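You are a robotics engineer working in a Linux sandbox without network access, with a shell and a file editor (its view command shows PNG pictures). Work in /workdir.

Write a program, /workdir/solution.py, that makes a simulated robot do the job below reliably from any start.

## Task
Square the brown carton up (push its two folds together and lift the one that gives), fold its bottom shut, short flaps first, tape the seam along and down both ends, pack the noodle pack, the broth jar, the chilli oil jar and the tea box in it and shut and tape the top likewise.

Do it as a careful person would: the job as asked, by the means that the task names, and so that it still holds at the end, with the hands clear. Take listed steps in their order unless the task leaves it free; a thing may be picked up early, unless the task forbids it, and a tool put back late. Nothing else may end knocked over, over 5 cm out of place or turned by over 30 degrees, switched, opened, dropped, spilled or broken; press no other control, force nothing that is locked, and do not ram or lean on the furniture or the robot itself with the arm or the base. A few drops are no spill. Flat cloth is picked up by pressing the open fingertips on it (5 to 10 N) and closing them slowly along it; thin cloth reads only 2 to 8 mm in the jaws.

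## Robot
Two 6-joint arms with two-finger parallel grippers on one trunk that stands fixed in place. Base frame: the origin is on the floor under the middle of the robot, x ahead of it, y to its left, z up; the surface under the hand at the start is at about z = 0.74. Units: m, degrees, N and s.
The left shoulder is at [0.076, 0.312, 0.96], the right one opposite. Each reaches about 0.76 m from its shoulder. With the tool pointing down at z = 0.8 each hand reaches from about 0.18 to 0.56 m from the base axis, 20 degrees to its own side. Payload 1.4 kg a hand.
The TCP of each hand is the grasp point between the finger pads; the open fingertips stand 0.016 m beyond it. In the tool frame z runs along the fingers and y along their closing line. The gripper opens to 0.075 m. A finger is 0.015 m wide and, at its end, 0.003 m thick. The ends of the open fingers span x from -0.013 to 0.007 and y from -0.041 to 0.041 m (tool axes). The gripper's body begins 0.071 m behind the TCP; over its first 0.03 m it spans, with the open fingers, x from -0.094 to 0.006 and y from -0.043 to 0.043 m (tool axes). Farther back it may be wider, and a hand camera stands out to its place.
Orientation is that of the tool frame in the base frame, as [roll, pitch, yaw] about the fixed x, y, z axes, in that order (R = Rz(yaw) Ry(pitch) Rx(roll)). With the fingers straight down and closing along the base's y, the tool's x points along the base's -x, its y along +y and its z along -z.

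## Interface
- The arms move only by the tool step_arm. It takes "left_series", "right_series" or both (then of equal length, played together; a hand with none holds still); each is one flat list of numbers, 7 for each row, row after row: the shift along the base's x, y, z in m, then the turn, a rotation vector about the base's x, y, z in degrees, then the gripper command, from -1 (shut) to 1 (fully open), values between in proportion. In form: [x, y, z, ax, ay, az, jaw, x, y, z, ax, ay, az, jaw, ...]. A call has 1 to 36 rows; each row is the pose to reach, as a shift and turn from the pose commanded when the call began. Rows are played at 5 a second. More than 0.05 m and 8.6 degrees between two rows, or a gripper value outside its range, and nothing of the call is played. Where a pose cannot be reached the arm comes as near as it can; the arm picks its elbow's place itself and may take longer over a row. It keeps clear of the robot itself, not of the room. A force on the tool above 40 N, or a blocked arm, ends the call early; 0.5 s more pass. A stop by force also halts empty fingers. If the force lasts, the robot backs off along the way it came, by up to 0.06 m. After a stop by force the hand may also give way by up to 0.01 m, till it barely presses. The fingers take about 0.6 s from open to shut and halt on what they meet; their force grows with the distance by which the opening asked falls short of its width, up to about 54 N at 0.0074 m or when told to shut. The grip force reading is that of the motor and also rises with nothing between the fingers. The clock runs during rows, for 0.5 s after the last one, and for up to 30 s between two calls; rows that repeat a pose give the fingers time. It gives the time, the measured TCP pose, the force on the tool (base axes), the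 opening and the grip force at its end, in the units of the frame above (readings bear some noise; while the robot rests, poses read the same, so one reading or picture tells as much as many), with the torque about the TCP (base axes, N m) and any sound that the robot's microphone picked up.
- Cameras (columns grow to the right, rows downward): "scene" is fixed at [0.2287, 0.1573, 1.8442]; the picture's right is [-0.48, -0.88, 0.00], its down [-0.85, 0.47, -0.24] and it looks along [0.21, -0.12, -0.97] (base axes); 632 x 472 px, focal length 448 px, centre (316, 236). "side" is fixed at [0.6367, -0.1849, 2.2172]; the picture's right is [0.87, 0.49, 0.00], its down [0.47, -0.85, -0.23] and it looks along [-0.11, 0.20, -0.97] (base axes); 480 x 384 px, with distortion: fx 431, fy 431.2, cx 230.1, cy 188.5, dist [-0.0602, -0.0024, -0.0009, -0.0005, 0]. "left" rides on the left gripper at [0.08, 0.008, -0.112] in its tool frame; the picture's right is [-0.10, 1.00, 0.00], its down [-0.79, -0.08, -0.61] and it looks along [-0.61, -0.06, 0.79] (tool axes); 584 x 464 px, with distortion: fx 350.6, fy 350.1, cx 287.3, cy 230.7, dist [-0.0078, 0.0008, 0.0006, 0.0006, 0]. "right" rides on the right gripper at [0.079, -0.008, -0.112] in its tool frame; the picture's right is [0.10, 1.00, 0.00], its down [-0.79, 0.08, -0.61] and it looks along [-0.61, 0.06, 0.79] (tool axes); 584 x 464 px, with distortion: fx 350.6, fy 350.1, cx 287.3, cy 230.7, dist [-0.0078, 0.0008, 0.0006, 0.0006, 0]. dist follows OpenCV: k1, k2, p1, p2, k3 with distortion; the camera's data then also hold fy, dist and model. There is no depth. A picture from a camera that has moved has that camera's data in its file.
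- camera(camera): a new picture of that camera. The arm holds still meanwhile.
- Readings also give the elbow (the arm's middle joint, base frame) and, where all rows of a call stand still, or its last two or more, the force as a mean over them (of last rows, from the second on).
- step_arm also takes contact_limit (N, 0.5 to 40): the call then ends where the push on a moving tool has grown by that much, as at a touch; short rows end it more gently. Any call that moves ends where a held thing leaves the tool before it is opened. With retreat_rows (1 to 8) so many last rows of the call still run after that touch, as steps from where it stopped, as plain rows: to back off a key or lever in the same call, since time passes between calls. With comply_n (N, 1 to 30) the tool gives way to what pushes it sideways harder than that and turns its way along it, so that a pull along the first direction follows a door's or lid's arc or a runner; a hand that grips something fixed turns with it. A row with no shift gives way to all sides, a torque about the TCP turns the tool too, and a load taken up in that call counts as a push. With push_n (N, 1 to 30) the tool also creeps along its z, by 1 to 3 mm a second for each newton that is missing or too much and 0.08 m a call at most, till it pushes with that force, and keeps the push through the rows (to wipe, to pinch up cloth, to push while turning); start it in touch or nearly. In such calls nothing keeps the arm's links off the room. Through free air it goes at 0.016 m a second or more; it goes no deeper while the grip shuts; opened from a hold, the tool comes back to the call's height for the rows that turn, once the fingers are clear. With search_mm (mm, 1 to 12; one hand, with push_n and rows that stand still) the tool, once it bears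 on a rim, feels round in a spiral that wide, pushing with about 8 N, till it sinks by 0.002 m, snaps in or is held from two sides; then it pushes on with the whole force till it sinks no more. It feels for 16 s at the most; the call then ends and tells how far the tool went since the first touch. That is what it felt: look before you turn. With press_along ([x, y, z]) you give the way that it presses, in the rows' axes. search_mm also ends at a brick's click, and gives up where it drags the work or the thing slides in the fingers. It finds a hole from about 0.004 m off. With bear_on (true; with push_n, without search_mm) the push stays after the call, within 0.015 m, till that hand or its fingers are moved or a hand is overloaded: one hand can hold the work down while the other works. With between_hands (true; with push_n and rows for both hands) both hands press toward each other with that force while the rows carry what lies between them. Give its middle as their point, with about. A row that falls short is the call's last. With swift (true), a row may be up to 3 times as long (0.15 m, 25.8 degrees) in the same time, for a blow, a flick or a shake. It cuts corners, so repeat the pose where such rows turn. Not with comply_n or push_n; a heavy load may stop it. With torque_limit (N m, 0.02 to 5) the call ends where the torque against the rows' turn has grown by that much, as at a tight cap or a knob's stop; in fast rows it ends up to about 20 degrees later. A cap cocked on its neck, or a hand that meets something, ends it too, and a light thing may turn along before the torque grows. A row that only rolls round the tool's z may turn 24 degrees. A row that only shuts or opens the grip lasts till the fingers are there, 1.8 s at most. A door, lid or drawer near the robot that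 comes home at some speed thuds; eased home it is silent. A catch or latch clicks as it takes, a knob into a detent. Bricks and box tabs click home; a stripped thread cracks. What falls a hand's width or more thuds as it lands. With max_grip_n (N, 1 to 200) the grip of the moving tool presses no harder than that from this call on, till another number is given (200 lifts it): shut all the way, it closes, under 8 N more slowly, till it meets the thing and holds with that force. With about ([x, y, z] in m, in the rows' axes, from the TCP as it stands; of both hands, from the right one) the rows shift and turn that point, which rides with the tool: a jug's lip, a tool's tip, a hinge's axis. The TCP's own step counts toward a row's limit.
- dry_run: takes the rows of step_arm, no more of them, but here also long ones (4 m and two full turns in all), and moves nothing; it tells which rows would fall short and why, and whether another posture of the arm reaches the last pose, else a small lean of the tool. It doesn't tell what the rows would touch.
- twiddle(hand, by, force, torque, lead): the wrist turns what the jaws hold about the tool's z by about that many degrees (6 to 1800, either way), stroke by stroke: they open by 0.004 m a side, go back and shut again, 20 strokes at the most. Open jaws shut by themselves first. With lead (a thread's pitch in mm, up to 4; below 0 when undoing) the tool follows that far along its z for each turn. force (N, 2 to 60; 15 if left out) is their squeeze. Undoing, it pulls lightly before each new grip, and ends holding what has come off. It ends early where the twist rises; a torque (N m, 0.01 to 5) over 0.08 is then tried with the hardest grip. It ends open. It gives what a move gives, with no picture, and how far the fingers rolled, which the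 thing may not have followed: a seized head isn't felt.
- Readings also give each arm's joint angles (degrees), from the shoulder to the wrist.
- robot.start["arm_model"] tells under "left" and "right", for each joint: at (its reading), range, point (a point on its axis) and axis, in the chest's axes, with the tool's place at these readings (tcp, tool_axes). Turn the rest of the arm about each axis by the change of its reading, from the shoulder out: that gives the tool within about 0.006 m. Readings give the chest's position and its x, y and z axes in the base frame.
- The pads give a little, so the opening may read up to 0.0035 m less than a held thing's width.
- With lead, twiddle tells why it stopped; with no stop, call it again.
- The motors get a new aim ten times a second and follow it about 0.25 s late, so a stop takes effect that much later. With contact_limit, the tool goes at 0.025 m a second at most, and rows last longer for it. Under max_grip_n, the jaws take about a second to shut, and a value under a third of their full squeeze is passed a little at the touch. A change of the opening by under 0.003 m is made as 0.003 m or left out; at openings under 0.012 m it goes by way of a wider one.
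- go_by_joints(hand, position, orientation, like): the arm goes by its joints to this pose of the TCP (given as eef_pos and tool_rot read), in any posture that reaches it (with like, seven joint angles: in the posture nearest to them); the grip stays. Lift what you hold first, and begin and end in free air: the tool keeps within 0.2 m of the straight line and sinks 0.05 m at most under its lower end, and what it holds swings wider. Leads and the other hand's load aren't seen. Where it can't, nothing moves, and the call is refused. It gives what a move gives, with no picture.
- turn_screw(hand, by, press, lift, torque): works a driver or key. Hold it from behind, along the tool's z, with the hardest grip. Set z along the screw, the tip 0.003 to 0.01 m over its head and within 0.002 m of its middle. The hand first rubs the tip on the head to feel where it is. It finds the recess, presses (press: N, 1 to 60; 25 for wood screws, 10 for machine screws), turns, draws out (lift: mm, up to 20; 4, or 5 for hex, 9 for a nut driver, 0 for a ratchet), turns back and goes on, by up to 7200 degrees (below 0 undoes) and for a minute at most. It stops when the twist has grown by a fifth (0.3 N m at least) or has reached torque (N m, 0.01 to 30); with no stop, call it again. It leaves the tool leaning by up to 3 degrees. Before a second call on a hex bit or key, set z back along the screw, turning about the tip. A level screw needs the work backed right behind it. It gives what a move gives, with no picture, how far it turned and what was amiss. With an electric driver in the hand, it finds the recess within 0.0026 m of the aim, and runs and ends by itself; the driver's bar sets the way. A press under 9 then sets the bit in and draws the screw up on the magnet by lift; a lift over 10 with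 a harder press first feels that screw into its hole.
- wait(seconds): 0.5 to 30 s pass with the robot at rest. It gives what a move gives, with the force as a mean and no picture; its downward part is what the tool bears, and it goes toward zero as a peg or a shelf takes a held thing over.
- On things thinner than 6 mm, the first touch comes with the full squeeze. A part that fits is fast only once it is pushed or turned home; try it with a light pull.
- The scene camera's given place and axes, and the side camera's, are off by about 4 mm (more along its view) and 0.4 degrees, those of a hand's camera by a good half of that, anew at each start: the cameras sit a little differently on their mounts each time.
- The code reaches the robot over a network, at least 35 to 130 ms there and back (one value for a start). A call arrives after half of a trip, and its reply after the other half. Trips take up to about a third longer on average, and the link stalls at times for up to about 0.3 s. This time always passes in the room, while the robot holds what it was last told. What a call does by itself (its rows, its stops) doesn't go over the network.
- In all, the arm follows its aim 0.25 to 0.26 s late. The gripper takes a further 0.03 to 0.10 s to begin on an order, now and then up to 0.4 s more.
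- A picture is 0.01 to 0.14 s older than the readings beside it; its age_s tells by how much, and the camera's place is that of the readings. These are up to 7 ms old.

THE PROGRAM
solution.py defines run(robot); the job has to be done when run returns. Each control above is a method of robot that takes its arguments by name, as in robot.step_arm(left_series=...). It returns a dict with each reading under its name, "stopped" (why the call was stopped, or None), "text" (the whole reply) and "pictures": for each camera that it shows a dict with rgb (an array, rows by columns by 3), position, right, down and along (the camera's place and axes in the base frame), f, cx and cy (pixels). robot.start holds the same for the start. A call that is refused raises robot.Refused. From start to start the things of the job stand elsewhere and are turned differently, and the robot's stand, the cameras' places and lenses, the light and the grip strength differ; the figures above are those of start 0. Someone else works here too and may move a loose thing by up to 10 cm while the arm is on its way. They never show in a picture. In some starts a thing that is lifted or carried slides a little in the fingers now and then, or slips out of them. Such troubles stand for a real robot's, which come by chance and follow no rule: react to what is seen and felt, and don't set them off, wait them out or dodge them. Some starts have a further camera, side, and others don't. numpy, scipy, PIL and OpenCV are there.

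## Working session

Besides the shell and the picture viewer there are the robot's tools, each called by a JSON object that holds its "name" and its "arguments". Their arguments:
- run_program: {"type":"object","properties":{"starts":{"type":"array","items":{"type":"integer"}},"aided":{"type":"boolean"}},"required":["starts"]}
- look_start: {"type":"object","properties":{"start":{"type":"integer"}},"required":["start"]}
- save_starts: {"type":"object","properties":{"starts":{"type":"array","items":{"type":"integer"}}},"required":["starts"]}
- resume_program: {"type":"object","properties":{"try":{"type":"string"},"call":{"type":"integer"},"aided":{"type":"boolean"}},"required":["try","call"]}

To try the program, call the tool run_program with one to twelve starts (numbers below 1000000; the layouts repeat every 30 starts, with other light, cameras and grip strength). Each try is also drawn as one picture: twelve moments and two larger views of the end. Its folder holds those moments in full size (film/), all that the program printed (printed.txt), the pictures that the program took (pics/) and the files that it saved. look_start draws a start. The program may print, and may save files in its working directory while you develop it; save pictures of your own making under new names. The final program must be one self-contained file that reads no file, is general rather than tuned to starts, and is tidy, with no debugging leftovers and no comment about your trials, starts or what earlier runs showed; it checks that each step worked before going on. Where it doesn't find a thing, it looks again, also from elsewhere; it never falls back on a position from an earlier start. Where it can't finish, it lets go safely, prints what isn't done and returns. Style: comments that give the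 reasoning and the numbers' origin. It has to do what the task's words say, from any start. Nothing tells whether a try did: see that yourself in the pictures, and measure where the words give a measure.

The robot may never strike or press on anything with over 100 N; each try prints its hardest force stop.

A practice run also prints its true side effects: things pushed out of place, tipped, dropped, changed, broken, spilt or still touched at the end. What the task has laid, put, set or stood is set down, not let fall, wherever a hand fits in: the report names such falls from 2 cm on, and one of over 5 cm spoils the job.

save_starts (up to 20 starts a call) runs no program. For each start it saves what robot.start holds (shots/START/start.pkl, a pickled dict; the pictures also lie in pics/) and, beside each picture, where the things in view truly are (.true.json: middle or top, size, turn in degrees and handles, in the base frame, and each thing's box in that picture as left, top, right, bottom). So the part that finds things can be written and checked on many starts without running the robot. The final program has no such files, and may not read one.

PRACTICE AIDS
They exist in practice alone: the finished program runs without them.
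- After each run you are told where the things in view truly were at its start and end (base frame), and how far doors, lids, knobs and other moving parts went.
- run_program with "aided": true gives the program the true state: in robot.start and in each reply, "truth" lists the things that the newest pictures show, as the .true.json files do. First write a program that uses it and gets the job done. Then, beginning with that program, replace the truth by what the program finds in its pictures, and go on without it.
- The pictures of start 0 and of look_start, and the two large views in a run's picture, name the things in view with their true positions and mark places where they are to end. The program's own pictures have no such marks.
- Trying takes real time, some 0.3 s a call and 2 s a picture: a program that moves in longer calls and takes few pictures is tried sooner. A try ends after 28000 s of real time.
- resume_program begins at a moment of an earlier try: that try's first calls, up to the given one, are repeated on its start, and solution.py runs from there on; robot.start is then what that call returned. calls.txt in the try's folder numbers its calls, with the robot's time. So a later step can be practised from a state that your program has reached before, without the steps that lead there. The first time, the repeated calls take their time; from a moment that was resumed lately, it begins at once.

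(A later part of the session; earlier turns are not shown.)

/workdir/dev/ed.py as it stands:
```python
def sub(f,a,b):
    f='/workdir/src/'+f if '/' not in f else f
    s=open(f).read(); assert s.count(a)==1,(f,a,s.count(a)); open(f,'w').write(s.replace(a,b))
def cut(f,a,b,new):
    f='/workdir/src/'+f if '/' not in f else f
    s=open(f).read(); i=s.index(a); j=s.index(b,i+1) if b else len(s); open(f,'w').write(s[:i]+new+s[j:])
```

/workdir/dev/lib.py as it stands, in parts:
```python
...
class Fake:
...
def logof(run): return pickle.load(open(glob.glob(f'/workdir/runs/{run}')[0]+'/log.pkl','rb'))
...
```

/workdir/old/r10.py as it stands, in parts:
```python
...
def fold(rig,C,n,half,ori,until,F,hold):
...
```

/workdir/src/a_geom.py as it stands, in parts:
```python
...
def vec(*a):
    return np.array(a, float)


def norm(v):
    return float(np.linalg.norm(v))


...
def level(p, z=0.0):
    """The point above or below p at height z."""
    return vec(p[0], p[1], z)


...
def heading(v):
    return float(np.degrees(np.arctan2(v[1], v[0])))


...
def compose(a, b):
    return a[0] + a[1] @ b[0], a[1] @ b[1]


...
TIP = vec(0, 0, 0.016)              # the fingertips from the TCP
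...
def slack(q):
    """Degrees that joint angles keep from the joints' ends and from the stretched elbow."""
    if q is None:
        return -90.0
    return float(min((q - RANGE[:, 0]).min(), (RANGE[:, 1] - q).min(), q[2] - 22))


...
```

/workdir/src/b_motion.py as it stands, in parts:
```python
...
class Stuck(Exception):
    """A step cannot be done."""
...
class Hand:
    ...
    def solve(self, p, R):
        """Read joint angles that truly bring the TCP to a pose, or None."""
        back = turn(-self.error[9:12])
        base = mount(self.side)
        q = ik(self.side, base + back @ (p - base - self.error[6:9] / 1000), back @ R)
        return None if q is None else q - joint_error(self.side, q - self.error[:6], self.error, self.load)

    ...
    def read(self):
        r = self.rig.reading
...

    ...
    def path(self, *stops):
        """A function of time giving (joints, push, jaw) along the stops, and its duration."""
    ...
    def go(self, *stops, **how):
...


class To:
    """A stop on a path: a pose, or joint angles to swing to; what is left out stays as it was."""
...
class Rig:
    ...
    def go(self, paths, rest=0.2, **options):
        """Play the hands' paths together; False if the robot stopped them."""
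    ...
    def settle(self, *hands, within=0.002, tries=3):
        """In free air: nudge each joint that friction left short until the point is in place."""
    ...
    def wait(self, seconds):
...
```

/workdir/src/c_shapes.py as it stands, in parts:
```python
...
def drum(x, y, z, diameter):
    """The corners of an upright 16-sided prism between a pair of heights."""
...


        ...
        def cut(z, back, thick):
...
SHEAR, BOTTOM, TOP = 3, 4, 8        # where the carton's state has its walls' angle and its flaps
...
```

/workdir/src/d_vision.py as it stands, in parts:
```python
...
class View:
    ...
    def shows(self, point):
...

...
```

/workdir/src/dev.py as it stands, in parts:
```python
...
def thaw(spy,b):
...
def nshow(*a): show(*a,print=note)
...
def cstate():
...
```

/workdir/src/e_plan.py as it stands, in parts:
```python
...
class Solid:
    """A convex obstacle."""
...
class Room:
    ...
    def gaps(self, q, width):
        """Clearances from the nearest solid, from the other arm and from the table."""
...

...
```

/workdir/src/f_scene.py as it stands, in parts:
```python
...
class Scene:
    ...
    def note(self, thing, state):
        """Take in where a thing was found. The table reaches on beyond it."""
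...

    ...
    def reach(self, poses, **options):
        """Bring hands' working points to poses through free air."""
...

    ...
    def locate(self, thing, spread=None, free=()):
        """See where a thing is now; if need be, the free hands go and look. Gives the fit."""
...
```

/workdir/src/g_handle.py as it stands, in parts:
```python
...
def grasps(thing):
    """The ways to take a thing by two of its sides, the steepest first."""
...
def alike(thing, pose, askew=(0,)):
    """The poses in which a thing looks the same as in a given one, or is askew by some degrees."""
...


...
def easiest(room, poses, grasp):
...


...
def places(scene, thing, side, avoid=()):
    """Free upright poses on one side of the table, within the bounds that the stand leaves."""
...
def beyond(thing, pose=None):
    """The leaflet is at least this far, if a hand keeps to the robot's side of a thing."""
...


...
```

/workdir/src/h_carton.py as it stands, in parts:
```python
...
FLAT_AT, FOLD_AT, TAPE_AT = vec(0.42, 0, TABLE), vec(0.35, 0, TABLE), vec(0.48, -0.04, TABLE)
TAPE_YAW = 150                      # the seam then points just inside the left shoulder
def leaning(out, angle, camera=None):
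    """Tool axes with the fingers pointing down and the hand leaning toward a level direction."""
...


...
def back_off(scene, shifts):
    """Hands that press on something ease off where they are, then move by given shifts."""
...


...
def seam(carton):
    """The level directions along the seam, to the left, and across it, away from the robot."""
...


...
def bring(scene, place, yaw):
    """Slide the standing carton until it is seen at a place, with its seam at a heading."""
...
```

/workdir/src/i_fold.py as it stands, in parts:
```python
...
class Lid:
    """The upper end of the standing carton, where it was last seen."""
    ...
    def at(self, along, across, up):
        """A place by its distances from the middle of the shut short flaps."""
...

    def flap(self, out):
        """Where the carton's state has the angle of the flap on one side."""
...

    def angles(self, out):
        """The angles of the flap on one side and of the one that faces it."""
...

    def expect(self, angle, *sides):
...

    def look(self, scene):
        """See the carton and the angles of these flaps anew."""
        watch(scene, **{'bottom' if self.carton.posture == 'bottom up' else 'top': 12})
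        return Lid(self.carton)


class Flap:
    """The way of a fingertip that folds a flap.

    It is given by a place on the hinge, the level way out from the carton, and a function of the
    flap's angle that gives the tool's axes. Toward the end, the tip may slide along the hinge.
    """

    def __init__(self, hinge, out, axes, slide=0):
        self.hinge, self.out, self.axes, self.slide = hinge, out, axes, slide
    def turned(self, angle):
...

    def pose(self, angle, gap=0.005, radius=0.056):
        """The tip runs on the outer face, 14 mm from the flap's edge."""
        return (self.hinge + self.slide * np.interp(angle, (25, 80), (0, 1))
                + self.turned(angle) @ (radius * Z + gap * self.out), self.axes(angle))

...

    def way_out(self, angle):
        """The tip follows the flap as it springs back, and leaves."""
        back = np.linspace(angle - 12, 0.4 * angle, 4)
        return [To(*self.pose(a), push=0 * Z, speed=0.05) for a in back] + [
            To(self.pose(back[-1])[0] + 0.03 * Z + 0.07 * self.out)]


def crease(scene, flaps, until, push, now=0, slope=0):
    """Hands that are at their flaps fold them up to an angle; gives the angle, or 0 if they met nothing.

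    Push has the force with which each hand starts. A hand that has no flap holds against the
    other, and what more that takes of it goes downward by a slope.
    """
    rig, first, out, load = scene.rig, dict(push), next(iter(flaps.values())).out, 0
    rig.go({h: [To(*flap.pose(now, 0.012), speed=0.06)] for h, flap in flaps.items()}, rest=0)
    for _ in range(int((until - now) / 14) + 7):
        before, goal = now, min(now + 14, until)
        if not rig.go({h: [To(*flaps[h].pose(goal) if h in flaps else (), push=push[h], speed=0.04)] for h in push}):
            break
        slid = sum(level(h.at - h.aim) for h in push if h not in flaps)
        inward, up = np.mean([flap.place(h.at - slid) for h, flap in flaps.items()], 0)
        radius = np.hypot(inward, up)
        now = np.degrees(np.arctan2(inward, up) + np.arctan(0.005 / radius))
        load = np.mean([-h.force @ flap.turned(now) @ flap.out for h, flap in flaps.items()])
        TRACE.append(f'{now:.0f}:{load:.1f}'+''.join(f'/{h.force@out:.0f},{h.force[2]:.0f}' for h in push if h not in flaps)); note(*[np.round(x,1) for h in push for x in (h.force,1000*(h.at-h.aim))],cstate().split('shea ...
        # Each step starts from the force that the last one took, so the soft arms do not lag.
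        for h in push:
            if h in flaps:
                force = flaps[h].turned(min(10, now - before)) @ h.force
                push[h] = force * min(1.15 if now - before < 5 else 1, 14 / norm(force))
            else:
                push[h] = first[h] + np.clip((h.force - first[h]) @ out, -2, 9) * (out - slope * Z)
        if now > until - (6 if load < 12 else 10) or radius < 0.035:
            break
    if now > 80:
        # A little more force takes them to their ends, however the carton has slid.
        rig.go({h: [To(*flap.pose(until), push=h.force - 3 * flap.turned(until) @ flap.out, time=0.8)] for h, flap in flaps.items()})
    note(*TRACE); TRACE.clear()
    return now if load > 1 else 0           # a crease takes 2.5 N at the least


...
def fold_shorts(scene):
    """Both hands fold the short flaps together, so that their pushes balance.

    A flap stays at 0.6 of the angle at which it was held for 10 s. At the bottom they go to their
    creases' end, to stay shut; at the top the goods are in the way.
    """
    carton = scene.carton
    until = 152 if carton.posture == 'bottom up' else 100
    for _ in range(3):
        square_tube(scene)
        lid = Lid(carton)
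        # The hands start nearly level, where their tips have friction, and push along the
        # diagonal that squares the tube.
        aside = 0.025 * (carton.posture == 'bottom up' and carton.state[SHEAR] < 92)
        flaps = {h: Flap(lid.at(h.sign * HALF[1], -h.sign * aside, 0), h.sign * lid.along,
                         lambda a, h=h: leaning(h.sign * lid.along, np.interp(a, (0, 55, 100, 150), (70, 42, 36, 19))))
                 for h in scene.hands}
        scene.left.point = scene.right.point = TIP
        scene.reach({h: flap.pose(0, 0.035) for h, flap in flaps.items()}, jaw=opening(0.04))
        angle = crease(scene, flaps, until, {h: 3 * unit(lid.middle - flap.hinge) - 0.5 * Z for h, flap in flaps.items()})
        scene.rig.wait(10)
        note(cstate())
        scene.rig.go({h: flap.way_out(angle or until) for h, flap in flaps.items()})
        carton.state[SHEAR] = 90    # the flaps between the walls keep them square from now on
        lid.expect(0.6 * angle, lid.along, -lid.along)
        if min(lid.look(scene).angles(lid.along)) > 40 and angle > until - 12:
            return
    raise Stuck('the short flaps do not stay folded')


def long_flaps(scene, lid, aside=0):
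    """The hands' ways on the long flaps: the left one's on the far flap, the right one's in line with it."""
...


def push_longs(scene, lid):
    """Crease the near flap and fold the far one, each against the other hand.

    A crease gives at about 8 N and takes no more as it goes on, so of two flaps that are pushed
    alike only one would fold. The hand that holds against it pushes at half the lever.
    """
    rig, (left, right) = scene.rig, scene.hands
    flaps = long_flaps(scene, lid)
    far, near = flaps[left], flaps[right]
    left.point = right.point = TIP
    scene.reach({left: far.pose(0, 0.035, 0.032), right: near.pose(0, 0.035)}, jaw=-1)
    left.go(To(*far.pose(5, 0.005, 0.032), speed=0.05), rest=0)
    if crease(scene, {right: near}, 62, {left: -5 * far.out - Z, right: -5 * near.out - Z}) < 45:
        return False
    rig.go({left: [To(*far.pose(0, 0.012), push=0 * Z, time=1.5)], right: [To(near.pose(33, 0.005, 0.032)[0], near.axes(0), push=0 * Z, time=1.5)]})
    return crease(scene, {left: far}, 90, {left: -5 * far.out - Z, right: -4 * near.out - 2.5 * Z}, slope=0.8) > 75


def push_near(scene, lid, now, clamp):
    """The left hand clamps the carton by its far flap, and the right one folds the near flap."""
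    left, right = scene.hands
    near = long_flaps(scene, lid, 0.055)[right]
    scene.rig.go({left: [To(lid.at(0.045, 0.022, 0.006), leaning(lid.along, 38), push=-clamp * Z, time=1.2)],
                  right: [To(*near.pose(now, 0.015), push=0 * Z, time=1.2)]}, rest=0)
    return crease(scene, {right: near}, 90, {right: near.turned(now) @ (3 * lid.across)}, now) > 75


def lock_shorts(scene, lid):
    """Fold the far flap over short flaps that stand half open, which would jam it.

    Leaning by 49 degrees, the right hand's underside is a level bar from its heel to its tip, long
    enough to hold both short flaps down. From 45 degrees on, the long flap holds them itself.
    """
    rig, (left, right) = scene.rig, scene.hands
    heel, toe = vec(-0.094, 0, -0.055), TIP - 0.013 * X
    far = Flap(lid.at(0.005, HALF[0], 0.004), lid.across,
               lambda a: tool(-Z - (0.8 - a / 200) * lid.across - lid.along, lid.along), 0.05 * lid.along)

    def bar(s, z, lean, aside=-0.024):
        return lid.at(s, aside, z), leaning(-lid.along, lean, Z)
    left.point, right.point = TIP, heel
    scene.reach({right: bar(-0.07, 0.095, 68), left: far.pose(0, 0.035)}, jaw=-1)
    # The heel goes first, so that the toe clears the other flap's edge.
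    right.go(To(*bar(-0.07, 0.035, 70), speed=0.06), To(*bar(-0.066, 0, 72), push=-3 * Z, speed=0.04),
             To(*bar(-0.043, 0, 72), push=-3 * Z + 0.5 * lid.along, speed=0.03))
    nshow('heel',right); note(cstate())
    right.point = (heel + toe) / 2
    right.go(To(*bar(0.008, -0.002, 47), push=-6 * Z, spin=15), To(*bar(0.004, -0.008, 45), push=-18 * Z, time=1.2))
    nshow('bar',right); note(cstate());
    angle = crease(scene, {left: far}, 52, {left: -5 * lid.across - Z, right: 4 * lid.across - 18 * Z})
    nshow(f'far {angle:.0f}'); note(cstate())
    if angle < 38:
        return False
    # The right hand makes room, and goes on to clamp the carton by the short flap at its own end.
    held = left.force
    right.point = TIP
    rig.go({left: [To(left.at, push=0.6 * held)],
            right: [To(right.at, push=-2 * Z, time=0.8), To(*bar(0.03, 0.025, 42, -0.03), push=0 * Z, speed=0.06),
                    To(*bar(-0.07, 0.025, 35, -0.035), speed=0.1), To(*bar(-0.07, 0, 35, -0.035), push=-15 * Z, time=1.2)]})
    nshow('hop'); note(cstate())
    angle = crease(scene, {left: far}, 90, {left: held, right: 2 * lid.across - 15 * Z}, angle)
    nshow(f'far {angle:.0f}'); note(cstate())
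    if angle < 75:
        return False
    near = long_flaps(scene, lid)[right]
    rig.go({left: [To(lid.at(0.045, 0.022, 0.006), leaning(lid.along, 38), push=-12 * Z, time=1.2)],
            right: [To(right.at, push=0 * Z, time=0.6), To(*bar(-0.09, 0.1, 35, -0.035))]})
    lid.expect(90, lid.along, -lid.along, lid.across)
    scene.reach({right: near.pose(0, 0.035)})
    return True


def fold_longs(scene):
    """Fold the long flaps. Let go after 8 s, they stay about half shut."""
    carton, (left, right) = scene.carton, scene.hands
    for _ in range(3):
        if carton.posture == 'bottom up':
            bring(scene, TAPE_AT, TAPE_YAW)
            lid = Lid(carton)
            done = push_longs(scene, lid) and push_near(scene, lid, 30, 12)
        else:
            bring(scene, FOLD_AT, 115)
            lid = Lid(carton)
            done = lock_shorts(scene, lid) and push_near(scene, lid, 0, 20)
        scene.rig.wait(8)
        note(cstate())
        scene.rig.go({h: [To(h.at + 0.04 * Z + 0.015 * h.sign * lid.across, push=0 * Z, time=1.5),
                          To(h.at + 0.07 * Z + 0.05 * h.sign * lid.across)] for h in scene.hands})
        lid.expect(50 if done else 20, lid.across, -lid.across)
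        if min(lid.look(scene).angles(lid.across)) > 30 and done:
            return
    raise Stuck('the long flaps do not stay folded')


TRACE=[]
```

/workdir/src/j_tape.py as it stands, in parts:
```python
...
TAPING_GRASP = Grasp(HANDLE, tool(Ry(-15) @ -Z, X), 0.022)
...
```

```bash
cd /workdir && cat dev/t14.py; sed -n 1,60p dev/lib.py
```

```text
exec(open('/workdir/dev/lib.py').read())
run,side,a,b=sys.argv[1],sys.argv[2],int(sys.argv[3]),int(sys.argv[4]); cmd=None
for n,name,k,e in logof(run):
    if name=='camera':
        sc=thaw(Fake({}),e['scene']); cmd=getattr(sc.rig,side).cmd
        if a<=n<=b: print(n,k['camera'],'q',np.round(getattr(sc.rig,side).q,1),[(t['name'][:5],t['centre'],t['yaw']) for t in e.get('truth',[]) if sys.argv[5] in t['name']],[np.round(t.state) for t in sc.goods+[sc.gun] if sys.argv[5] in t.name])
        continue
    if side+'_series' in k and cmd is not None:
        r=np.array(k[side+'_series'][-7:]); cmd=(cmd[0]+r[:3],turn(r[3:6])@cmd[1])
        if a<=n<=b: print(n,len(k[side+'_series'])//7,'cmd',np.round(ik(side,*cmd),1),'is',np.delete(e[side+'_joint angles'],2),e[side+'_width'],[(t['centre'],t['yaw']) for t in e.get('truth',[]) if sys.argv[5] in t['name']],(e['stopped'] or '')[:50])
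import glob,pickle,json,sys,time
for _f in sorted(glob.glob('/workdir/src/[a-z]_*.py')): exec(compile(open(_f).read(),_f,'exec'))
np.set_printoptions(precision=3, suppress=True, linewidth=200)
class Fake:
    def __init__(s,start): s.start=start
def shot(s):
    d=pickle.load(open(f'/workdir/shots/{s}/start.pkl','rb')); T={}
    for f in glob.glob(f'/workdir/shots/{s}/pics/*.true.json'):
        for t in json.load(open(f))['things']: T[t['name']]=t
    return d,T
def draw(v,rgb,things=(),k=1,reach=.004):
    im=cv2.resize((255*(rgb[:,:,::-1]/255.)**.7).astype(np.uint8),None,fx=k,fy=k,interpolation=cv2.INTER_CUBIC); h=cv2.resize(v.hidden,None,fx=k,fy=k,interpolation=0)>0; im[h]=im[h]*.7+(70,0,0)
    for t in things:
        for p in v.outline(t)[1]: cv2.circle(im,tuple(np.round((p+.5)*k-.5).astype(int).tolist()),1,(0,255,0),-1)
        for p in v.match(t,t.state,reach)[1]: im[int((p[1]+.5)*k),int((p[0]+.5)*k)]=(0,0,255)
    return im
def sheet(ims,c,name='m'):
    H=max(i.shape[0] for i in ims);W=max(i.shape[1] for i in ims)
    ims=[np.pad(i,((0,H-i.shape[0]),(0,W-i.shape[1]),(0,0))) for i in ims]
    while len(ims)%c: ims.append(ims[0]*0)
    cv2.imwrite(f'/workdir/dev/img/{name}.png',np.vstack([np.hstack(ims[i:i+c]) for i in range(0,len(ims),c)]))
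_d=open('/workdir/src/dev.py').read(); exec(_d[_d.index('def freeze'):_d.index('def checkpoint')])
def logof(run): return pickle.load(open(glob.glob(f'/workdir/runs/{run}')[0]+'/log.pkl','rb'))
def ckof(run,name):
    n,b,x=pickle.load(open(f'/workdir/runs/{run}/ck_{name}.pkl','rb')); return thaw(Fake({}),b)
def replay(run,n,cal=None):
    """scene as it was when picture n was taken, the view, the rgb and the truth"""
    e=[e for k,name,a,e in logof(run) if k==n][0]; f=glob.glob(f'/workdir/runs/{run}/c{n:04d}_*.jpg')[0]; name=f.split('_')[-1][:-4]
    sc=thaw(Fake({}),e['scene']); rgb=cv2.imread(f)[:,:,::-1]
    if cal:
        for k,c in sc.cameras.items(): c.error[:]=cal.cameras[k].error; c.white=cal.cameras[k].white
    c=sc.cameras[name]; v=View(c,sc.hands,c.joints(e['cam']) if c.hand else None).develop(rgb)
    return sc,v,rgb,{t['name']:t for t in e.get('truth',[])}
def pics(run): return [k for k,name,a,e in logof(run) if name=='camera']
def crop(v,im,t,r,K,size=230):
    r=int(v.scale(t.centre)*r); c=v.pixels(t.centre).astype(int)
    return cv2.resize(np.pad(im,((r*K,r*K),(r*K,r*K),(0,0)))[c[1]*K:(c[1]+2*r)*K,c[0]*K:(c[0]+2*r)*K],(size,size),interpolation=cv2.INTER_AREA)
```

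```bash
cd /workdir && cat > dev/t16.py <<'EOF'
# t16 RUN side a b : believed tip place at each call
exec(open('/workdir/dev/lib.py').read())
run,side,a,b=sys.argv[1],sys.argv[2],int(sys.argv[3]),int(sys.argv[4]); sc=None
for n,name,k,e in logof(run):
    if name=='camera': sc=thaw(Fake({}),e['scene']); continue
    if sc and a<=n<=b:
        sc.rig.reading=e; h=getattr(sc.rig,side); h.point=TIP; lid=Lid(sc.carton); d=h.at-lid.middle
        print(n,name,len(k.get(side+'_series',[]))//7,np.round(1000*vec(d@lid.along,d@lid.across,d[2])),e[side+'_joint angles'],e[side+'_contact_force'])
EOF
python3 dev/t16.py 084_start7 left 181 198;  python3 dev/t16.py 084_start7 right 181 192; grep -n "" runs/084_start4/notes.txt | sed -n '/== shorts/,/== longs/p' | grep '(' | cut -c1-40
```

```text
181 step_arm 16 [  6. 112.  35.] [16.5, 34.3, 0.0, 76.1, 33.6, 57.0, 6.8] [-7.4, 3.2, -1.1]
182 step_arm 3 [  3. 114.  38.] [16.3, 34.3, 0.0, 76.0, 33.0, 57.0, 6.8] [6.4, -0.8, 1.3]
183 step_arm 3 [ 10. 110.  33.] [16.3, 33.2, 0.0, 78.8, 31.6, 56.1, 6.7] [9.1, -2.2, 0.9]
184 step_arm 3 [ 15. 108.  36.] [16.3, 32.7, 0.0, 79.0, 32.8, 55.7, 6.6] [9.6, -2.9, -0.1]
185 step_arm 4 [18. 77. 34.] [21.0, 30.4, 0.0, 82.2, 30.5, 60.7, 10.1] [10.1, -1.6, 0.7]
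186 step_arm 0 [18. 77. 34.] [21.1, 30.4, 0.0, 82.2, 30.3, 60.9, 10.3] [9.4, -2.5, 2.2]
187 step_arm 4 [18. 76. 34.] [21.3, 30.1, 0.0, 82.7, 29.8, 61.1, 10.5] [11.7, 1.1, 1.8]
188 step_arm 4 [18. 75. 34.] [21.4, 30.1, 0.0, 82.7, 29.8, 61.1, 10.6] [10.0, 2.3, 1.1]
189 step_arm 3 [18. 75. 34.] [21.4, 30.1, 0.0, 82.8, 29.8, 61.0, 10.6] [9.4, 2.1, 1.8]
190 step_arm 3 [18. 75. 34.] [21.4, 30.1, 0.0, 82.8, 29.8, 61.1, 10.6] [9.0, 1.5, 1.0]
191 step_arm 9 [ 7. 87. 79.] [19.5, 29.9, 0.0, 74.5, 35.8, 58.5, 9.3] [-9.2, 1.2, -2.2]
192 step_arm 1 [ 7. 87. 79.] [19.5, 29.9, 0.0, 74.4, 35.9, 58.5, 9.3] [-9.3, 0.9, -3.1]
193 step_arm 4 [ 7. 57. 77.] [23.6, 28.7, 0.0, 76.6, 33.4, 61.2, 11.5] [8.6, 1.7, 6.5]
194 step_arm 4 [ 8. 35. 67.] [29.1, 26.5, 0.0, 80.7, 29.6, 71.1, 12.0] [7.0, -0.3, 8.3]
195 step_arm 4 [ 9. 23. 53.] [33.1, 26.3, 0.0, 83.0, 27.3, 78.8, 11.5] [3.9, -3.6, 7.9]
196 step_arm 3 [19. 29. 16.] [35.7, 28.4, 0.0, 85.7, 26.8, 87.3, 10.1] [-0.8, -0.7, 6.4]
197 step_arm 4 [23. 30.  8.] [39.4, 28.8, 0.0, 86.5, 26.7, 97.4, 7.7] [0.1, -0.3, 9.9]
198 step_arm 5 [23. 28.  6.] [39.8, 28.8, 0.0, 86.9, 26.1, 97.6, 7.7] [-0.2, 0.0, 15.5]
181 step_arm 16 [  21. -100.   64.] [14.3, -2.4, 0.0, 124.6, 11.3, 54.1, -31.1] [6.1, -0.4, 0.0]
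182 step_arm 3 [  20. -101.   62.] [14.1, -2.2, 0.0, 124.7, 11.3, 54.1, -31.2] [-1.5, 0.2, 2.3]
183 step_arm 3 [  20. -104.   57.] [13.1, -1.2, 0.0, 124.5, 12.0, 52.4, -31.4] [-6.9, 1.9, -2.3]
184 step_arm 3 [  19. -104.   62.] [13.0, -1.9, 0.0, 124.4, 12.0, 52.3, -31.5] [-0.5, 1.1, -4.9]
185 step_arm 0 [  19. -104.   62.] [13.0, -1.9, 0.0, 124.4, 12.1, 52.3, -31.5] [0.0, 1.3, -4.3]
186 step_arm 2 [ 20. -79.  59.] [16.9, 1.6, 0.0, 121.6, 9.9, 55.9, -29.1] [-5.6, -2.5, -2.0]
187 step_arm 4 [ 12. -54.  68.] [18.9, 7.2, 0.0, 112.1, 15.0, 58.1, -23.0] [-8.7, -7.2, -0.4]
188 step_arm 4 [ 13. -40.  60.] [20.6, 13.6, 0.0, 102.5, 24.3, 60.5, -17.7] [-6.2, -6.5, -1.0]
189 step_arm 3 [ 13. -28.  51.] [22.1, 19.0, 0.0, 95.2, 30.4, 62.4, -14.6] [-7.0, -8.1, 1.8]
190 step_arm 3 [ 13. -20.  42.] [22.9, 23.8, 0.0, 89.0, 35.7, 63.6, -12.7] [-5.5, -5.5, 3.1]
191 step_arm 9 [ 16. -49.  45.] [19.8, 7.0, 0.0, 120.9, 1.9, 57.9, -26.0] [4.8, 2.7, 1.9]
192 step_arm 0 [ 16. -50.  45.] [19.8, 7.0, 0.0, 120.9, 1.9, 57.9, -26.2] [3.9, 1.9, 2.2]
34:(167) bottom up [354, 2, -97, 90, -2,
35:  (174) STOP stopped in row 5 (left h
36:(177) bottom up [484, -40, -32, 90, -
58:(208) bottom up [484, -40, -32, 90, -
59:(211) bottom up [484, -40, -31, 90, 5
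```

```bash
cd /workdir && cat > /tmp/e.py <<'EOF'
import sys; sys.path.insert(0,'/workdir/dev')
from ed import *
f='i_fold.py'
sub(f,'''        return Lid(self.carton)


class Flap''','''        return Lid(self.carton)

    def glimpse(self, scene):
        """See the carton anew between hands that stay where they are, if enough of it shows."""
        with contextlib.suppress(Lost):
            fit = scene.locate(self.carton, self.carton.spread * (np.arange(12) < SHEAR))
            note('glimpse', cstate(), f'sup {fit.support:.2f} n{fit.count}')
        return Lid(self.carton)


class Flap''')
sub(f,'''radius=0.056):
        """The tip runs on the outer face, 14 mm from the flap's edge."""''','''radius=0.053):
        """The tip runs on the outer face, 17 mm from the flap's edge."""''')
sub(f,'''    def way_out(self''','''    def tamed(self, push, give, angle):
        """A push less what would slide a springy tip far up or down the flap, once its friction yields."""
        out, up = self.turned(angle) @ self.out, self.turned(angle) @ Z
        slide = give @ up - give @ out * (up @ give @ out) / (out @ give @ out)
        return push - up * (slide @ push - np.clip(slide @ push, -0.015, 0.002)) / (slide @ up)

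    def way_out(self''')
sub(f,'''for h, flap in flaps.items()}, rest=0)
    for _ in''','''for h, flap in flaps.items()}, rest=0.2)
    rig.settle(*(h for h in flaps if not h.push.any()), within=0.004)
    for _ in''')
sub(f,'''                force = flaps[h].turned(min(10, now - before)) @ h.force
''','''                force = flaps[h].tamed(flaps[h].turned(min(10, now - before)) @ h.force, h.give, min(now + 7, until))
''')
sub(f,'''(6 if load < 12 else 10) or radius < 0.035:
''','''(6 if load < 12 else 10) or radius < 0.035 or load < 0.5 < most - 2.5:
''')
sub(f,'''        TRACE.append(''','''        most = max(most, load)
        TRACE.append(''')
sub(f,'''rig, first, out, load = scene.rig, dict(push), next(iter(flaps.values())).out, 0''','''rig, first, out, load, most = scene.rig, dict(push), next(iter(flaps.values())).out, 0, 0''')
cut(f,'def push_longs','def lock_shorts','''def push_longs(scene, lid):
    """Crease the near flap and fold the far one, each against the other hand.

    A crease gives at about 8 N and takes no more as it goes on, so of two flaps that are pushed
    alike only one would fold. The hand that holds against it pushes at half the lever.
    """
    rig, (left, right) = scene.rig, scene.hands
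    flaps = long_flaps(scene, lid)
    far, near = flaps[left], flaps[right]
    left.point = right.point = TIP
    scene.reach({left: far.pose(0, 0.035, 0.032), right: near.pose(0, 0.035)}, jaw=-1)
    if max(lid.angles(lid.across)) < 25:
        left.go(To(*far.pose(5, 0.005, 0.032), speed=0.05), rest=0)
        if crease(scene, {right: near}, 62, {left: -5 * far.out - Z, right: -5 * near.out - Z}) < 45:
            return False
        lid.expect(35, near.out)
    rig.go({left: [To(*far.pose(0, 0.012), push=0 * Z, time=1.5)],
            right: [To(near.pose(lid.angles(near.out)[0] - 2, 0.005, 0.032)[0], near.axes(0), push=0 * Z, time=1.5)]})
    if crease(scene, {left: far}, 90, {left: -5 * far.out - Z, right: -4 * near.out - 2.5 * Z}, slope=0.8) < 75:
        return False
    lid.expect(90, far.out)
    back_off(scene, {right: 0.03 * near.out + 0.02 * Z})
    return True


def push_near(scene, lid, clamp):
    """The left hand clamps the carton by its far flap, and the right one folds the near flap."""
    left, right = scene.hands
    for _ in range(3):
        lid = lid.glimpse(scene)            # it has slid by up to 25 mm under the pushes
        near, now = long_flaps(scene, lid, 0.055)[right], max(0, lid.angles(-lid.across)[0] - 10)
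        scene.rig.go({left: [To(lid.at(0.045, 0.022, 0.006), leaning(lid.along, 38), push=-clamp * Z, time=1.2)],
                      right: [To(*near.pose(now, 0.03), time=1.2)]}, rest=0)
        angle = crease(scene, {right: near}, 90, {right: near.turned(now) @ (3 * lid.across)}, now)
        if angle > 80:
            lid.expect(90, near.out)
            return True
        back_off(scene, {right: 0.05 * Z + 0.02 * near.out})
        right.go(To(*near.pose(0, 0.035, 0.09)))
    return False


''')
sub(f,'''    lid.expect(90, lid.along, -lid.along, lid.across)
''','''    lid.expect(90, lid.along, -lid.along, far.out)
''')
sub(f,'''    angle = crease(scene, {left: far}, 52, {left: -5 * lid.across - Z, right: 4 * lid.across - 18 * Z})
    nshow(f'far {angle:.0f}'); note(cstate())
    if angle < 38:
        return False
''','''    for _ in range(3):
        angle = crease(scene, {left: far}, 52, {left: -5 * lid.across - Z, right: 4 * lid.across - 18 * Z})
        nshow(f'far {angle:.0f}'); note(cstate())
        if angle > 38:
            break
        # The tip has gone over the flap's edge, and tries again from outside.
        left.go(To(left.at, push=0 * Z, time=0.6), To(level(left.at, lid.middle[2] + 0.09)),
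                To(*far.pose(0, 0.035, 0.09)), To(*far.pose(0, 0.035)))
    else:
        return False
''')
cut(f,'def fold_longs','TRACE=[]','''def fold_longs(scene):
    """Fold the long flaps. Let go after 8 s, they stay about half shut."""
    carton = scene.carton
    for _ in range(4):
        locking = carton.posture == 'upright' and Lid(carton).angles(seam(carton)[1])[0] < 35
        bring(scene, *((FOLD_AT, 115) if locking else (TAPE_AT, TAPE_YAW)))
        lid = Lid(carton)
        done = (lock_shorts if locking else push_longs)(scene, lid) and push_near(scene, lid, 20 if locking else 12)
        scene.rig.wait(8)
        note(cstate())
        scene.rig.go({h: [To(h.at + 0.04 * Z + 0.015 * h.sign * lid.across, push=0 * Z, time=1.5),
                          To(h.at + 0.07 * Z + 0.05 * h.sign * lid.across)] for h in scene.hands})
        for out in (lid.across, -lid.across):
            lid.expect(min(lid.angles(out)[0], 50), out)
        if min(lid.look(scene).angles(lid.across)) > 30 and done:
            return
    raise Stuck('the long flaps do not stay folded')


''')
EOF
python3 /tmp/e.py; grep -n "spread" src/c_shapes.py; cat exp/f.py
```

```text
91:        self.spread = vec(40, 40, 20 * bool(period))    # what a fit may change of the state
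180:        self.spread = np.r_[40, 40, 20, np.zeros(9)]
FIRST=5; LAST=5
```

```bash
cd /workdir && python3 - <<'EOF'
import sys; sys.path.insert(0,'/workdir/dev')
from ed import *
sub('i_fold.py','scene.locate(self.carton, self.carton.spread * (np.arange(12) < SHEAR))','scene.locate(self.carton)')
EOF
cat > dev/t17.py <<'EOF'
exec(open('/workdir/dev/lib.py').read())
for run,n in (('084_start14',None),('084_start9',None)):
    L=logof(run); n=[k for k,name,a,e in L if name=='camera'][-1]; e=[e for k,name,a,e in L if k==n][0]
    sc=thaw(Fake({}),e['scene']); g=sc.gun; r=sc.right
    print(run,n,[(t.name,np.round(t.state[:3])) for t in sc.known],sc.sides,[np.round(p[0],3) for p in g.taken])
    area=[Solid(drum(*TAPE_AT[:2], (0.6, 0.9), 0.32))]
    room=sc.room(r,g,back=beyond(g))
    print('now',[round(easiest(room,alike(g,g.pose()),x)[0]) for x in grasps(g)], easiest(room,alike(g,g.pose()),TAPING_GRASP)[0])
    room=sc.room(r,g); sp=list(places(sc,g,-1,area)); print(len(sp))
    E=[(round(easiest(room,alike(g,s),TAPING_GRASP)[0]),np.round(s[0][:2],2).tolist(),round(heading(s[1][:,0]))) for s in sp]
    print(sorted(E,reverse=True)[:12])
    for x in grasps(g)[:4]+[TAPING_GRASP]:
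        p,R=compose(g.pose(),x.pose); q=r.solve(p,R); print(np.round(p,3),slack(q),q, None if q is None else room.gaps(q,x.open))
EOF
python3 dev/t17.py
```

```text
084_start14 227 [('carton', array([478., -42., -28.])), ('tape gun', array([ 793., -345.,  172.])), ('noodle pack', array([300., 440., -80.])), ('broth jar', array([ 300., -440., -160.])), ('chilli oil jar', array([ 380., -440.,   80.])), ('tea box', array([630., 402.,  16.]))] [-0.55, 0.55] []
now [0, 0, 0, 0, 0, 0, 0, 0, 0, 0, 0, 0, 0, 0, 0, 0, 0, 0, 0, 0] 0
883
[(33, [0.52, -0.38], -90), (33, [0.5, -0.38], -90), (31, [0.54, -0.38], -90), (31, [0.5, -0.38], -100), (29, [0.54, -0.36], -90), (28, [0.38, -0.28], 130), (27, [0.56, -0.32], 70), (27, [0.38, -0.3], 130), (26, [0.52, -0.38], -100), (26, [0.48, -0.36], -80), (25, [0.56, -0.38], -90), (25, [0.52, -0.36], -80)]
[ 0.839 -0.334  0.773] -90.0 None None
[ 0.839 -0.334  0.773] -90.0 None None
[ 0.839 -0.334  0.773] -90.0 None None
[ 0.839 -0.334  0.773] -90.0 None None
[ 0.839 -0.334  0.773] -90.0 None None
084_start9 738 [('carton', array([480., -37., -32.])), ('tape gun', array([ 513., -345.,  209.]))] [-0.55, 0.55] [array([ 0.649, -0.358,  0.768]), array([ 0.431, -0.441,  0.769]), array([ 0.358, -0.363,  0.767]), array([ 0.357, -0.363,  0.767]), array([ 0.413, -0.462,  0.766]), array([ 0.4  , -0.458,  0.767])]
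now [0, 0, 0, 0, 0, 0, 0, 0, 0, 0, 0, 0, 0, 0, 0, 0, 0, 0, 0, 0] 0
2099
[(54, [0.38, -0.34], -100), (54, [0.38, -0.36], -100), (54, [0.36, -0.32], -100), (54, [0.36, -0.34], -100), (54, [0.36, -0.38], -110), (54, [0.34, -0.22], -80), (54, [0.32, -0.2], -80), (54, [0.32, -0.3], 100), (53, [0.4, -0.36], -100), (53, [0.32, -0.32], 90), (52, [0.38, -0.32], -90), (52, [0.36, -0.3], -90)]
[ 0.543 -0.308  0.773] -34.5775458826098 [ -1.684  55.692  68.072  61.962  94.167 152.578] [0.041 0.1   0.016]
[ 0.543 -0.308  0.773] -90.0 None None
[ 0.543 -0.308  0.773] -35.98735581031278 [ -0.772  60.793  58.328  71.14   96.439 153.987] [0.031 0.1   0.016]
[ 0.543 -0.308  0.773] -90.0 None None
[ 0.543 -0.308  0.773] -90.0 None None
```

```bash
cd /workdir && python3 - <<'EOF'
exec(open('/workdir/dev/lib.py').read())
for run,a in (('084_start14',0),('084_start9',640)):
    last=None
    for n,name,k,e in logof(run):
        for t in e.get('truth',[]):
            if 'gun' in t['name'] and n>a and (last is None or norm(np.array(t['centre'])-last)>.012):
                last=np.array(t['centre']); print(run[4:],n,name,t['centre'],t['yaw'],t['tilt'],e['right_width'])
EOF
W=120 dev/nt 084_start9 tlongs ttaped | grep -v '^\[' | tail -22; cat runs/084_start14/printed.txt
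```

```text
start14 48 step_arm [0.715, -0.348, 0.769] -22.0 0 0.075
start9 641 step_arm [0.417, -0.452, 0.769] -161.0 0 0.0
start9 683 step_arm [0.417, -0.455, 0.798] -162.0 1 0.0218
start9 686 step_arm [0.65, -0.135, 0.943] -132.0 88 0.0218
start9 695 step_arm [0.634, -0.126, 0.934] -125.0 88 0.0218
start9 696 step_arm [0.634, -0.126, 0.952] -125.0 88 0.0218
start9 697 step_arm [0.653, -0.134, 0.968] -85.0 89 0.0218
start9 700 step_arm [0.651, -0.134, 1.011] -138.0 88 0.0218
start9 701 step_arm [0.417, -0.454, 0.795] -161.0 3 0.0218
start9 705 step_arm [0.41, -0.454, 0.774] -161.0 2 0.0218
start9 725 step_arm [0.406, -0.452, 0.801] -161.0 1 0.0218
start9 728 step_arm [0.518, -0.34, 0.769] -154.0 0 0.0
084_start9
== tlongs call 662 t=1270 cpu=58
(664) upright [326, 5, -53, 90, 90, 90, 90, 90, 49, 89, 49, 91] shear 91 in [0.33, 0.006, 0.748] -52.0 bb=90 bt=16 fb=90
(673) upright [481, -39, -32, 90, 90, 90, 90, 90, 49, 89, 49, 91] shear 91 in [0.486, -0.035, 0.748] -32.0 bb=90 bt=20 f
gauge [-1.534 -0.629 1.299] 0.868421052631579 33
(685) upright [481, -38, -32, 90, 90, 90, 90, 90, 49, 89, 49, 91] shear 91 in [0.486, -0.035, 0.748] -32.0 bb=90 bt=20 f
gauge [-3.266 -0.541 0.317] 0.8918918918918919 33
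gun e(s,l,z) [3 9 -1] handle [-2 2 0] tilt 88
(694) astride |l [0.445 -0.007 0.835] e[-2 9 -2] F[1.2 -1.8 -13.5]
(694) upright [481, -38, -32, 90, 90, 90, 90, 90, 49, 89, 49, 91] shear 91 in [0.486, -0.035, 0.748] -31.0 bb=90 bt=20 f
-124,-0,-35 F4.6,1.6 gun e(s,l,z) [-2 6 0] handle [-1 3 -1] tilt 88 91 in [0.486, -0.035, 0.748] -31.0 bb=90 bt=20 fb=90
-123,-1,-17 F4.8,3.2 gun e(s,l,z) [-2 6 0] handle [0 3 -1] tilt 88 91 in [0.486, -0.035, 0.748] -31.0 bb=90 bt=20 fb=90 
(709) upright [481, -37, -32, 90, 90, 90, 90, 90, 49, 89, 49, 91] shear 91 in [0.486, -0.034, 0.748] -32.0 bb=90 bt=20 f
sight side 1.0
taped False 0.75 (710) upright [481, -37, -32, 90, 90, 90, 90, 90, 49, 89, 49, 91] shear 91 in [0.486, -0.034, 0.748] -3
(712) upright [480, -37, -32, 90, 90, 90, 90, 90, 49, 89, 49, 91] shear 91 in [0.486, -0.034, 0.748] -32.0 bb=90 bt=20 f
gauge [2.024 -0.197 0.12 ] 0.9459459459459459 35
(727) upright [480, -37, -32, 90, 90, 90, 90, 90, 49, 89, 49, 91] shear 91 in [0.486, -0.034, 0.748] -32.0 bb=90 bt=20 f
 (728) STOP stopped in row 7 (right hand): the held thing left the tool; the commanded pose is now the measured one
(738) upright [481, -37, -31, 90, 90, 90, 90, 90, 49, 89, 49, 91] shear 91 in [0.486, -0.034, 0.748] -32.0 bt=20 lt=86 r
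survey:47 clear:85 square:136 stood:144 shorts:170 longs:226 t=479 cpu=29
(228) Stuck('the tape gun is out of reach') tape:2440 retrying:1708 step:2421 take:1740
```

```bash
cd /workdir && sed -n 60,178p src/c_shapes.py; ls runs/084_start14/c00[0-4]*; cat src/e_plan.py
```

```text
    points, axes, _, R = links(side, q)
    _, shoulder, elbow, wrist, centre, _ = points
    fore = unit(wrist - elbow)
    rise = elbow + 0.06 * fore + 0.045 * cross(fore, axes[2])       # the forearm is cranked
    chain = [(shoulder, elbow, 6, 0.05), (elbow, rise, 2, 0.05), (rise, wrist, 7, 0.04),
             (wrist, centre, 2, 0.045), (centre - 0.05 * axes[4], centre + 0.05 * axes[4], 3, 0.04)]
    centres = np.vstack([np.linspace(a, b, n) for a, b, n, _ in chain])
    return centres, np.concatenate([np.full(n, r) for _, _, n, r in chain])


# ---------------------------------------------------------------- the things

# Colours against the grey table, as log(red/green), log(green/blue) and log brightness.
COLOUR = dict(table=(0, 0, -0.15), card=(0.24, 0.32, -0.3), cream=(0.12, 0.16, 0.2),
              gold=(0.2, 0.85, -0.2), brown=(0.45, 0.55, -0.9), red=(1.0, 0.1, -0.8),
              black=(0, 0, -1.5), green=(-0.3, 0.24, -0.7), orange=(0.43, 0.62, -0.3),
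              glare=(0, 0, 0.6))
# Gloss pales a colour and shade deepens it; these shades go by the same names.
SHADES = list(COLOUR.items()) + [('green', (-0.12, 0.08, 0.1)), ('orange', (0.35, 0.5, 0)),
                                 ('red', (0.6, 0.05, -0.2))]


class Thing:
    """A rigid thing of convex parts. Its state is its place on the table (mm) and its heading."""

    def __init__(self, name, shape, size, period, weight):
        self.name, self.size, self.period, self.weight = name, vec(*size), period, weight
        self.shape = [part for part, _ in shape]        # about the middle of the thing
        self.colours = [colour for _, colour in shape]
        self.rest = np.eye(3)                           # which side is up
        self.state = None
        self.spread = vec(40, 40, 20 * bool(period))    # what a fit may change of the state
        self.dots = dots(self.shape, 0.025) if shape else None
        self.grip = None                                # its pose in the hand that holds it
        self.gauged = None                              # how it seemed to lie there at first
        self.missed = np.zeros(3)                       # where a close look last failed to show it
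        self.taken = []                                 # the poses from which it has been taken

    @property
    def height(self):
        return abs(self.rest[2]) @ self.size

    def pose(self, state=None):
        x, y, yaw = (self.state if state is None else state)[:3]
        return vec(x / 1000, y / 1000, TABLE + self.height / 2), Rz(yaw) @ self.rest

    def parts(self, state=None):
        return placed(self.shape, *self.pose(state))

    @property
    def centre(self):
        return self.pose()[0]

    @property
    def yaw(self):
        return self.state[2]

    def put(self, p, yaw):
        self.state = np.r_[1000 * p[:2], yaw, self.state[3:] if self.state is not None else []]


class Carried:
    """A held thing. Its state is how far it has slid between the pads (mm) and turned there."""

    def __init__(self, hand):
        self.tcp, self.thing, self.colours = hand.tcp, hand.held, [c for c in hand.held.colours if c]
        self.shape = [part for part, colour in zip(hand.held.shape, hand.held.colours) if colour]

    def grip(self, state):
        return compose((vec(state[0], 0, state[1]) / 1000, Ry(state[2])), self.thing.grip)

    def pose(self, state):
        return compose(self.tcp, self.grip(state))

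    def parts(self, state):
        return placed(self.shape, *self.pose(state))


def packet(name, size, colour, period, weight):
    return Thing(name, [(CORNERS * size, colour)], size, period, weight)


def jar(name, diameter, height, glass, lid, weight):
    neck = height / 2 - 0.014
    shape = [(drum(0, 0, (0.003 - height / 2, neck - 0.003), diameter), glass),   # its foot is clear
             (drum(0, 0, (neck, height / 2), diameter * 0.94), lid)]
    return Thing(name, shape, (diameter, diameter, height), 0, weight)


def tape_gun():
    """The gun as it lies on its side plate: x toward its nose, the roller on the -y side."""
    shape = [(drum(0.038, 0.009, (-0.024, 0.024), 0.106), 'orange'),
             (drum(0.038, 0.009, (0.024, 0.026), 0.075), 'red'),
             (block((-0.153, -0.025), (-0.0284, -0.0064), (-0.018, 0.018)), 'red'),
             (drum(0.141, -0.05, (-0.026, 0.026), 0.022), None),
             (block((0.07, 0.145), (-0.055, 0.0), (-0.029, 0.024)), None),
             (block((-0.055, 0.145), (-0.05, 0.03), (-0.029, -0.026)), None)]
    return Thing('tape gun', shape, (0.307, 0.125, 0.058), 360, 4.3)


LONG, SHORT, FLAP, CARD = 0.22, 0.14, 0.07, 0.004
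HINGE = (0.0455, 0.0415)            # of a long and a short flap, from the middle of the walls
HALF = (0.072, 0.112)               # of a long and a short wall, from the middle of the carton
SHEAR, BOTTOM, TOP = 3, 4, 8        # where the carton's state has its walls' angle and its flaps
# The tube's axis points from its bottom to its top; lying, that is its frame's y.
POSTURE = {'lying': np.eye(3), 'bottom up': Rx(-90), 'upright': Rx(90)}


class Carton(Thing):
    """Four walls with a flap at each end, going round long, short, long, short.

    After place and heading its state holds the angle between the walls (0 is flat, 90 square)
    and the flaps' angles (0 is in line with the wall, 90 shut). Its place is the tube's middle.
    """

    def __init__(self):
        super().__init__('carton', [], (LONG, SHORT, 0), 360, 0.8)
        self.colours = ['card'] * 12
        self.posture = 'lying'
runs/084_start14/c0002_scene.jpg
runs/084_start14/c0003_side.jpg
runs/084_start14/c0005_left.jpg
runs/084_start14/c0007_left.jpg
runs/084_start14/c0009_left.jpg
runs/084_start14/c0012_left.jpg
runs/084_start14/c0014_left.jpg
runs/084_start14/c0016_left.jpg
runs/084_start14/c0018_left.jpg
runs/084_start14/c0021_left.jpg
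runs/084_start14/c0025_right.jpg
runs/084_start14/c0027_right.jpg
runs/084_start14/c0030_right.jpg
runs/084_start14/c0032_right.jpg
runs/084_start14/c0034_right.jpg
runs/084_start14/c0037_right.jpg
runs/084_start14/c0039_right.jpg
runs/084_start14/c0042_right.jpg
runs/084_start14/c0044_scene.jpg
runs/084_start14/c0045_side.jpg
runs/084_start14/c0046_scene.jpg
runs/084_start14/c0047_side.jpg
# ---------------------------------------------------------------- keeping clear


class Solid:
    """A convex obstacle."""

    def __init__(self, corners):
        self.planes = np.unique(np.round(ConvexHull(corners).equations, 6), axis=0)
        self.low, self.high = corners.min(0), corners.max(0)

    def gap(self, points, radii):
        return float((self.heights(points).max(1) - radii).min())

    def heights(self, points):
        return points @ self.planes[:, :3].T + self.planes[:, 3]

    def hides(self, points, eye):
        """For each point, whether the line from it to an eye passes through the solid."""
        here, there = self.heights(points), self.heights(eye)
        cuts = here / (here - there + 1e-12)
        return np.where(here > there, cuts, 0).max(-1).clip(0) < np.where(here < there, cuts, 1).min(-1)


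# The robot's own stand, pole and shoulders, which it refuses to come near.
STAND = [Solid(part) for part in (block((-0.3, 0.17), (-0.45, 0.45), (0.6, 0.865)), drum(-0.04, 0, (0.8, 2), 0.09),
                                  drum(0.06, 0.3, (0.8, 1.02), 0.13), drum(0.06, -0.3, (0.8, 1.02), 0.13))]
HAND_DOTS = {}


def body(hand, q, width):
    """Balls that cover the arm from the elbow on, the hand, and what it holds."""
    step = int(round(width / 0.005))
    if step not in HAND_DOTS:
        HAND_DOTS[step] = dots(gripper(step * 0.005), 0.02)
    points = HAND_DOTS[step]
    if hand.held:
        points = np.vstack([points, placed([hand.held.dots], *hand.held.grip)[0]])
    p, R = hand.pose(q)
    centres, radii = limbs(hand.side, q + hand.error[:6])
    return np.vstack([centres[6:], p + points @ R.T]), np.r_[radii[6:], np.zeros(len(points))]


class Room:
    """What one arm has to keep clear of."""

    # From things and from the other arm; and from the table enough to pass over a packet or a
    # jar, in case someone has moved one.
    MARGIN = vec(0.02, 0.05, 0.085)

    def __init__(self, hand, parts, other, sides, back):
        # Beyond the things stands the leaflet, leaning back, and there may be walls at the sides.
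        bounds = [np.vstack([block((back, 1.5), (-1, 1), (TABLE,)), block((back + 0.12, 1.5), (-1, 1), (1.04,))]),
                  block((-1, 2), (-2, sides[0] + 0.015), (0, 2)), block((-1, 2), (sides[1] - 0.015, 2), (0, 2))]
        self.hand, self.solids = hand, STAND + [Solid(p) for p in bounds + parts]
        self.margin = np.r_[np.full(len(self.solids), self.MARGIN[0]), self.MARGIN[1],
                            0.03 if hand.held else self.MARGIN[2]]                  # a load goes low
        self.other = None if other is None else body(other, other.q, other.width)

    def all_gaps(self, q, width):
        """Clearances from each solid, from the other arm and from the table, up to 0.1 m."""
        points, radii = body(self.hand, q, width)
        low, high = points.min(0) - 0.1, points.max(0) + 0.1
        things = [s.gap(points, radii) if (s.low < high).all() and (s.high > low).all() else 0.1 for s in self.solids]
        arm = 0.1
        if self.other and abs(np.median(self.other[0][:, 1]) - np.median(points[:, 1])) < 0.6:
            arm = (cdist(points[::2], self.other[0][::2]) - radii[::2, None] - self.other[1][::2]).min()
        return np.minimum(np.r_[things, arm, (points[:, 2] - radii).min() - TABLE], 0.1)

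    def gaps(self, q, width):
        """Clearances from the nearest solid, from the other arm and from the table."""
        gaps = self.all_gaps(q, width)
        return np.r_[gaps[:-2].min(), gaps[-2:]]

    def route(self, start, goal, width):
        """The shortest clear route by way of poses near the straight one, else by scattered ones, or None."""
        hand, ends = self.hand, [(q, self.all_gaps(q, width)) for q in (start, goal)]

        @functools.cache
        def clear(a, b, care):
            """Whether a swing keeps a share of the margins; near the ends, as much as these have."""
            steps = np.linspace(a, b, int(stride(vec(*a), vec(*b)) / 0.025) + 2)[:0:-1]
            for q in (q for first in range(4) for q in steps[first::4]):
                need = np.minimum.reduce([care * self.margin] + [gaps + 0.1 * care * stride(q, end) for end, gaps in ends])
                if (self.all_gaps(q, width) < need - 0.004).any():
                    return False
            return True

        def ways_out(q):
            p, R = hand.pose(q)
            side = hand.sign * Y
            shifts = [0.06 * Z, 0.13 * Z, 0.22 * Z, -0.07 * R[:, 2], 0.1 * (Z - R[:, 2]), 0.08 * (Z + side),
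                      0.08 * (Z - side), 0.1 * Z - 0.18 * side, 0.08 * (Z - X), 0.16 * Z + 0.1 * (side - X)]
            found = [hand.solve(p + shift, R) for shift in shifts]
            # Where the tool cannot keep its direction, the shoulder alone lifts it.
            found += [q - vec(0, 15, 0, 0, 0, 0), q - vec(0, 25, 10, 0, 0, 0)]
            return [[]] + [[w] for w in found if slack(w) > 3]

        def shortest(middles, care):
            routes = [[start] + a + b + c + [goal] for a, b, c in itertools.product(outs, middles, ins)]
            routes.sort(key=lambda r: sum(stride(a, b) + 0.03 for a, b in zip(r, r[1:])))
            return next((r[1:] for r in routes if all(clear(tuple(a), tuple(b), care) for a, b in zip(r, r[1:]))), None)

        def scattered():
            tried = (start + goal) / 2 + np.random.default_rng(0).normal(size=(600, 6)) * (20 + abs(goal - start) / 4)
            return [[q] for q in tried if slack(q) > 3 and (self.all_gaps(q, width) > self.margin).all()][:60]
        outs, near, ins = ways_out(start), ways_out((start + goal) / 2) + [[resting(hand)]], ways_out(goal)
        return shortest(near, 1) or shortest(near, 0.5) or shortest(scattered(), 0.5)


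def stride(a, b):
    """About how far the hand goes between two sets of joint angles (each with its lever in m)."""
    return norm(np.radians(b - a) * vec(0.4, 0.4, 0.35, 0.25, 0.18, 0.12))


def resting(hand):
    """Joint angles with the hand raised and aside, out of the cameras' way."""
    return ik(hand.side, vec(0.3, 0.39 * hand.sign, 1.03), Rz(20 * hand.sign) @ Ry(-10) @ DOWN)


def viewpoints(room, target, distances, count, rng):
    """Joint angles, clear of everything, from which the hand's camera sees a point from above."""
    hand, found = room.hand, []
    # The fingers leave the view free from 4 to 37 degrees off their own direction.
    sight = tool(vec(-sind(22), 0, cosd(22)), X)
    for _ in range(60 * count):
        ray = unit(np.r_[rng.normal(size=2) * 0.6, -1])
        R = tool(ray, rng.normal(size=3)) @ sight.T
        q = hand.solve(target - rng.uniform(*distances) * ray - R @ vec(0.08, 0, -0.112), R)
        if ray[2] < -0.6 and slack(q) > 8 and (room.gaps(q, hand.width) >= Room.MARGIN + 0.01).all():
            found.append(q)
            if len(found) == count:
                break
    return found
```

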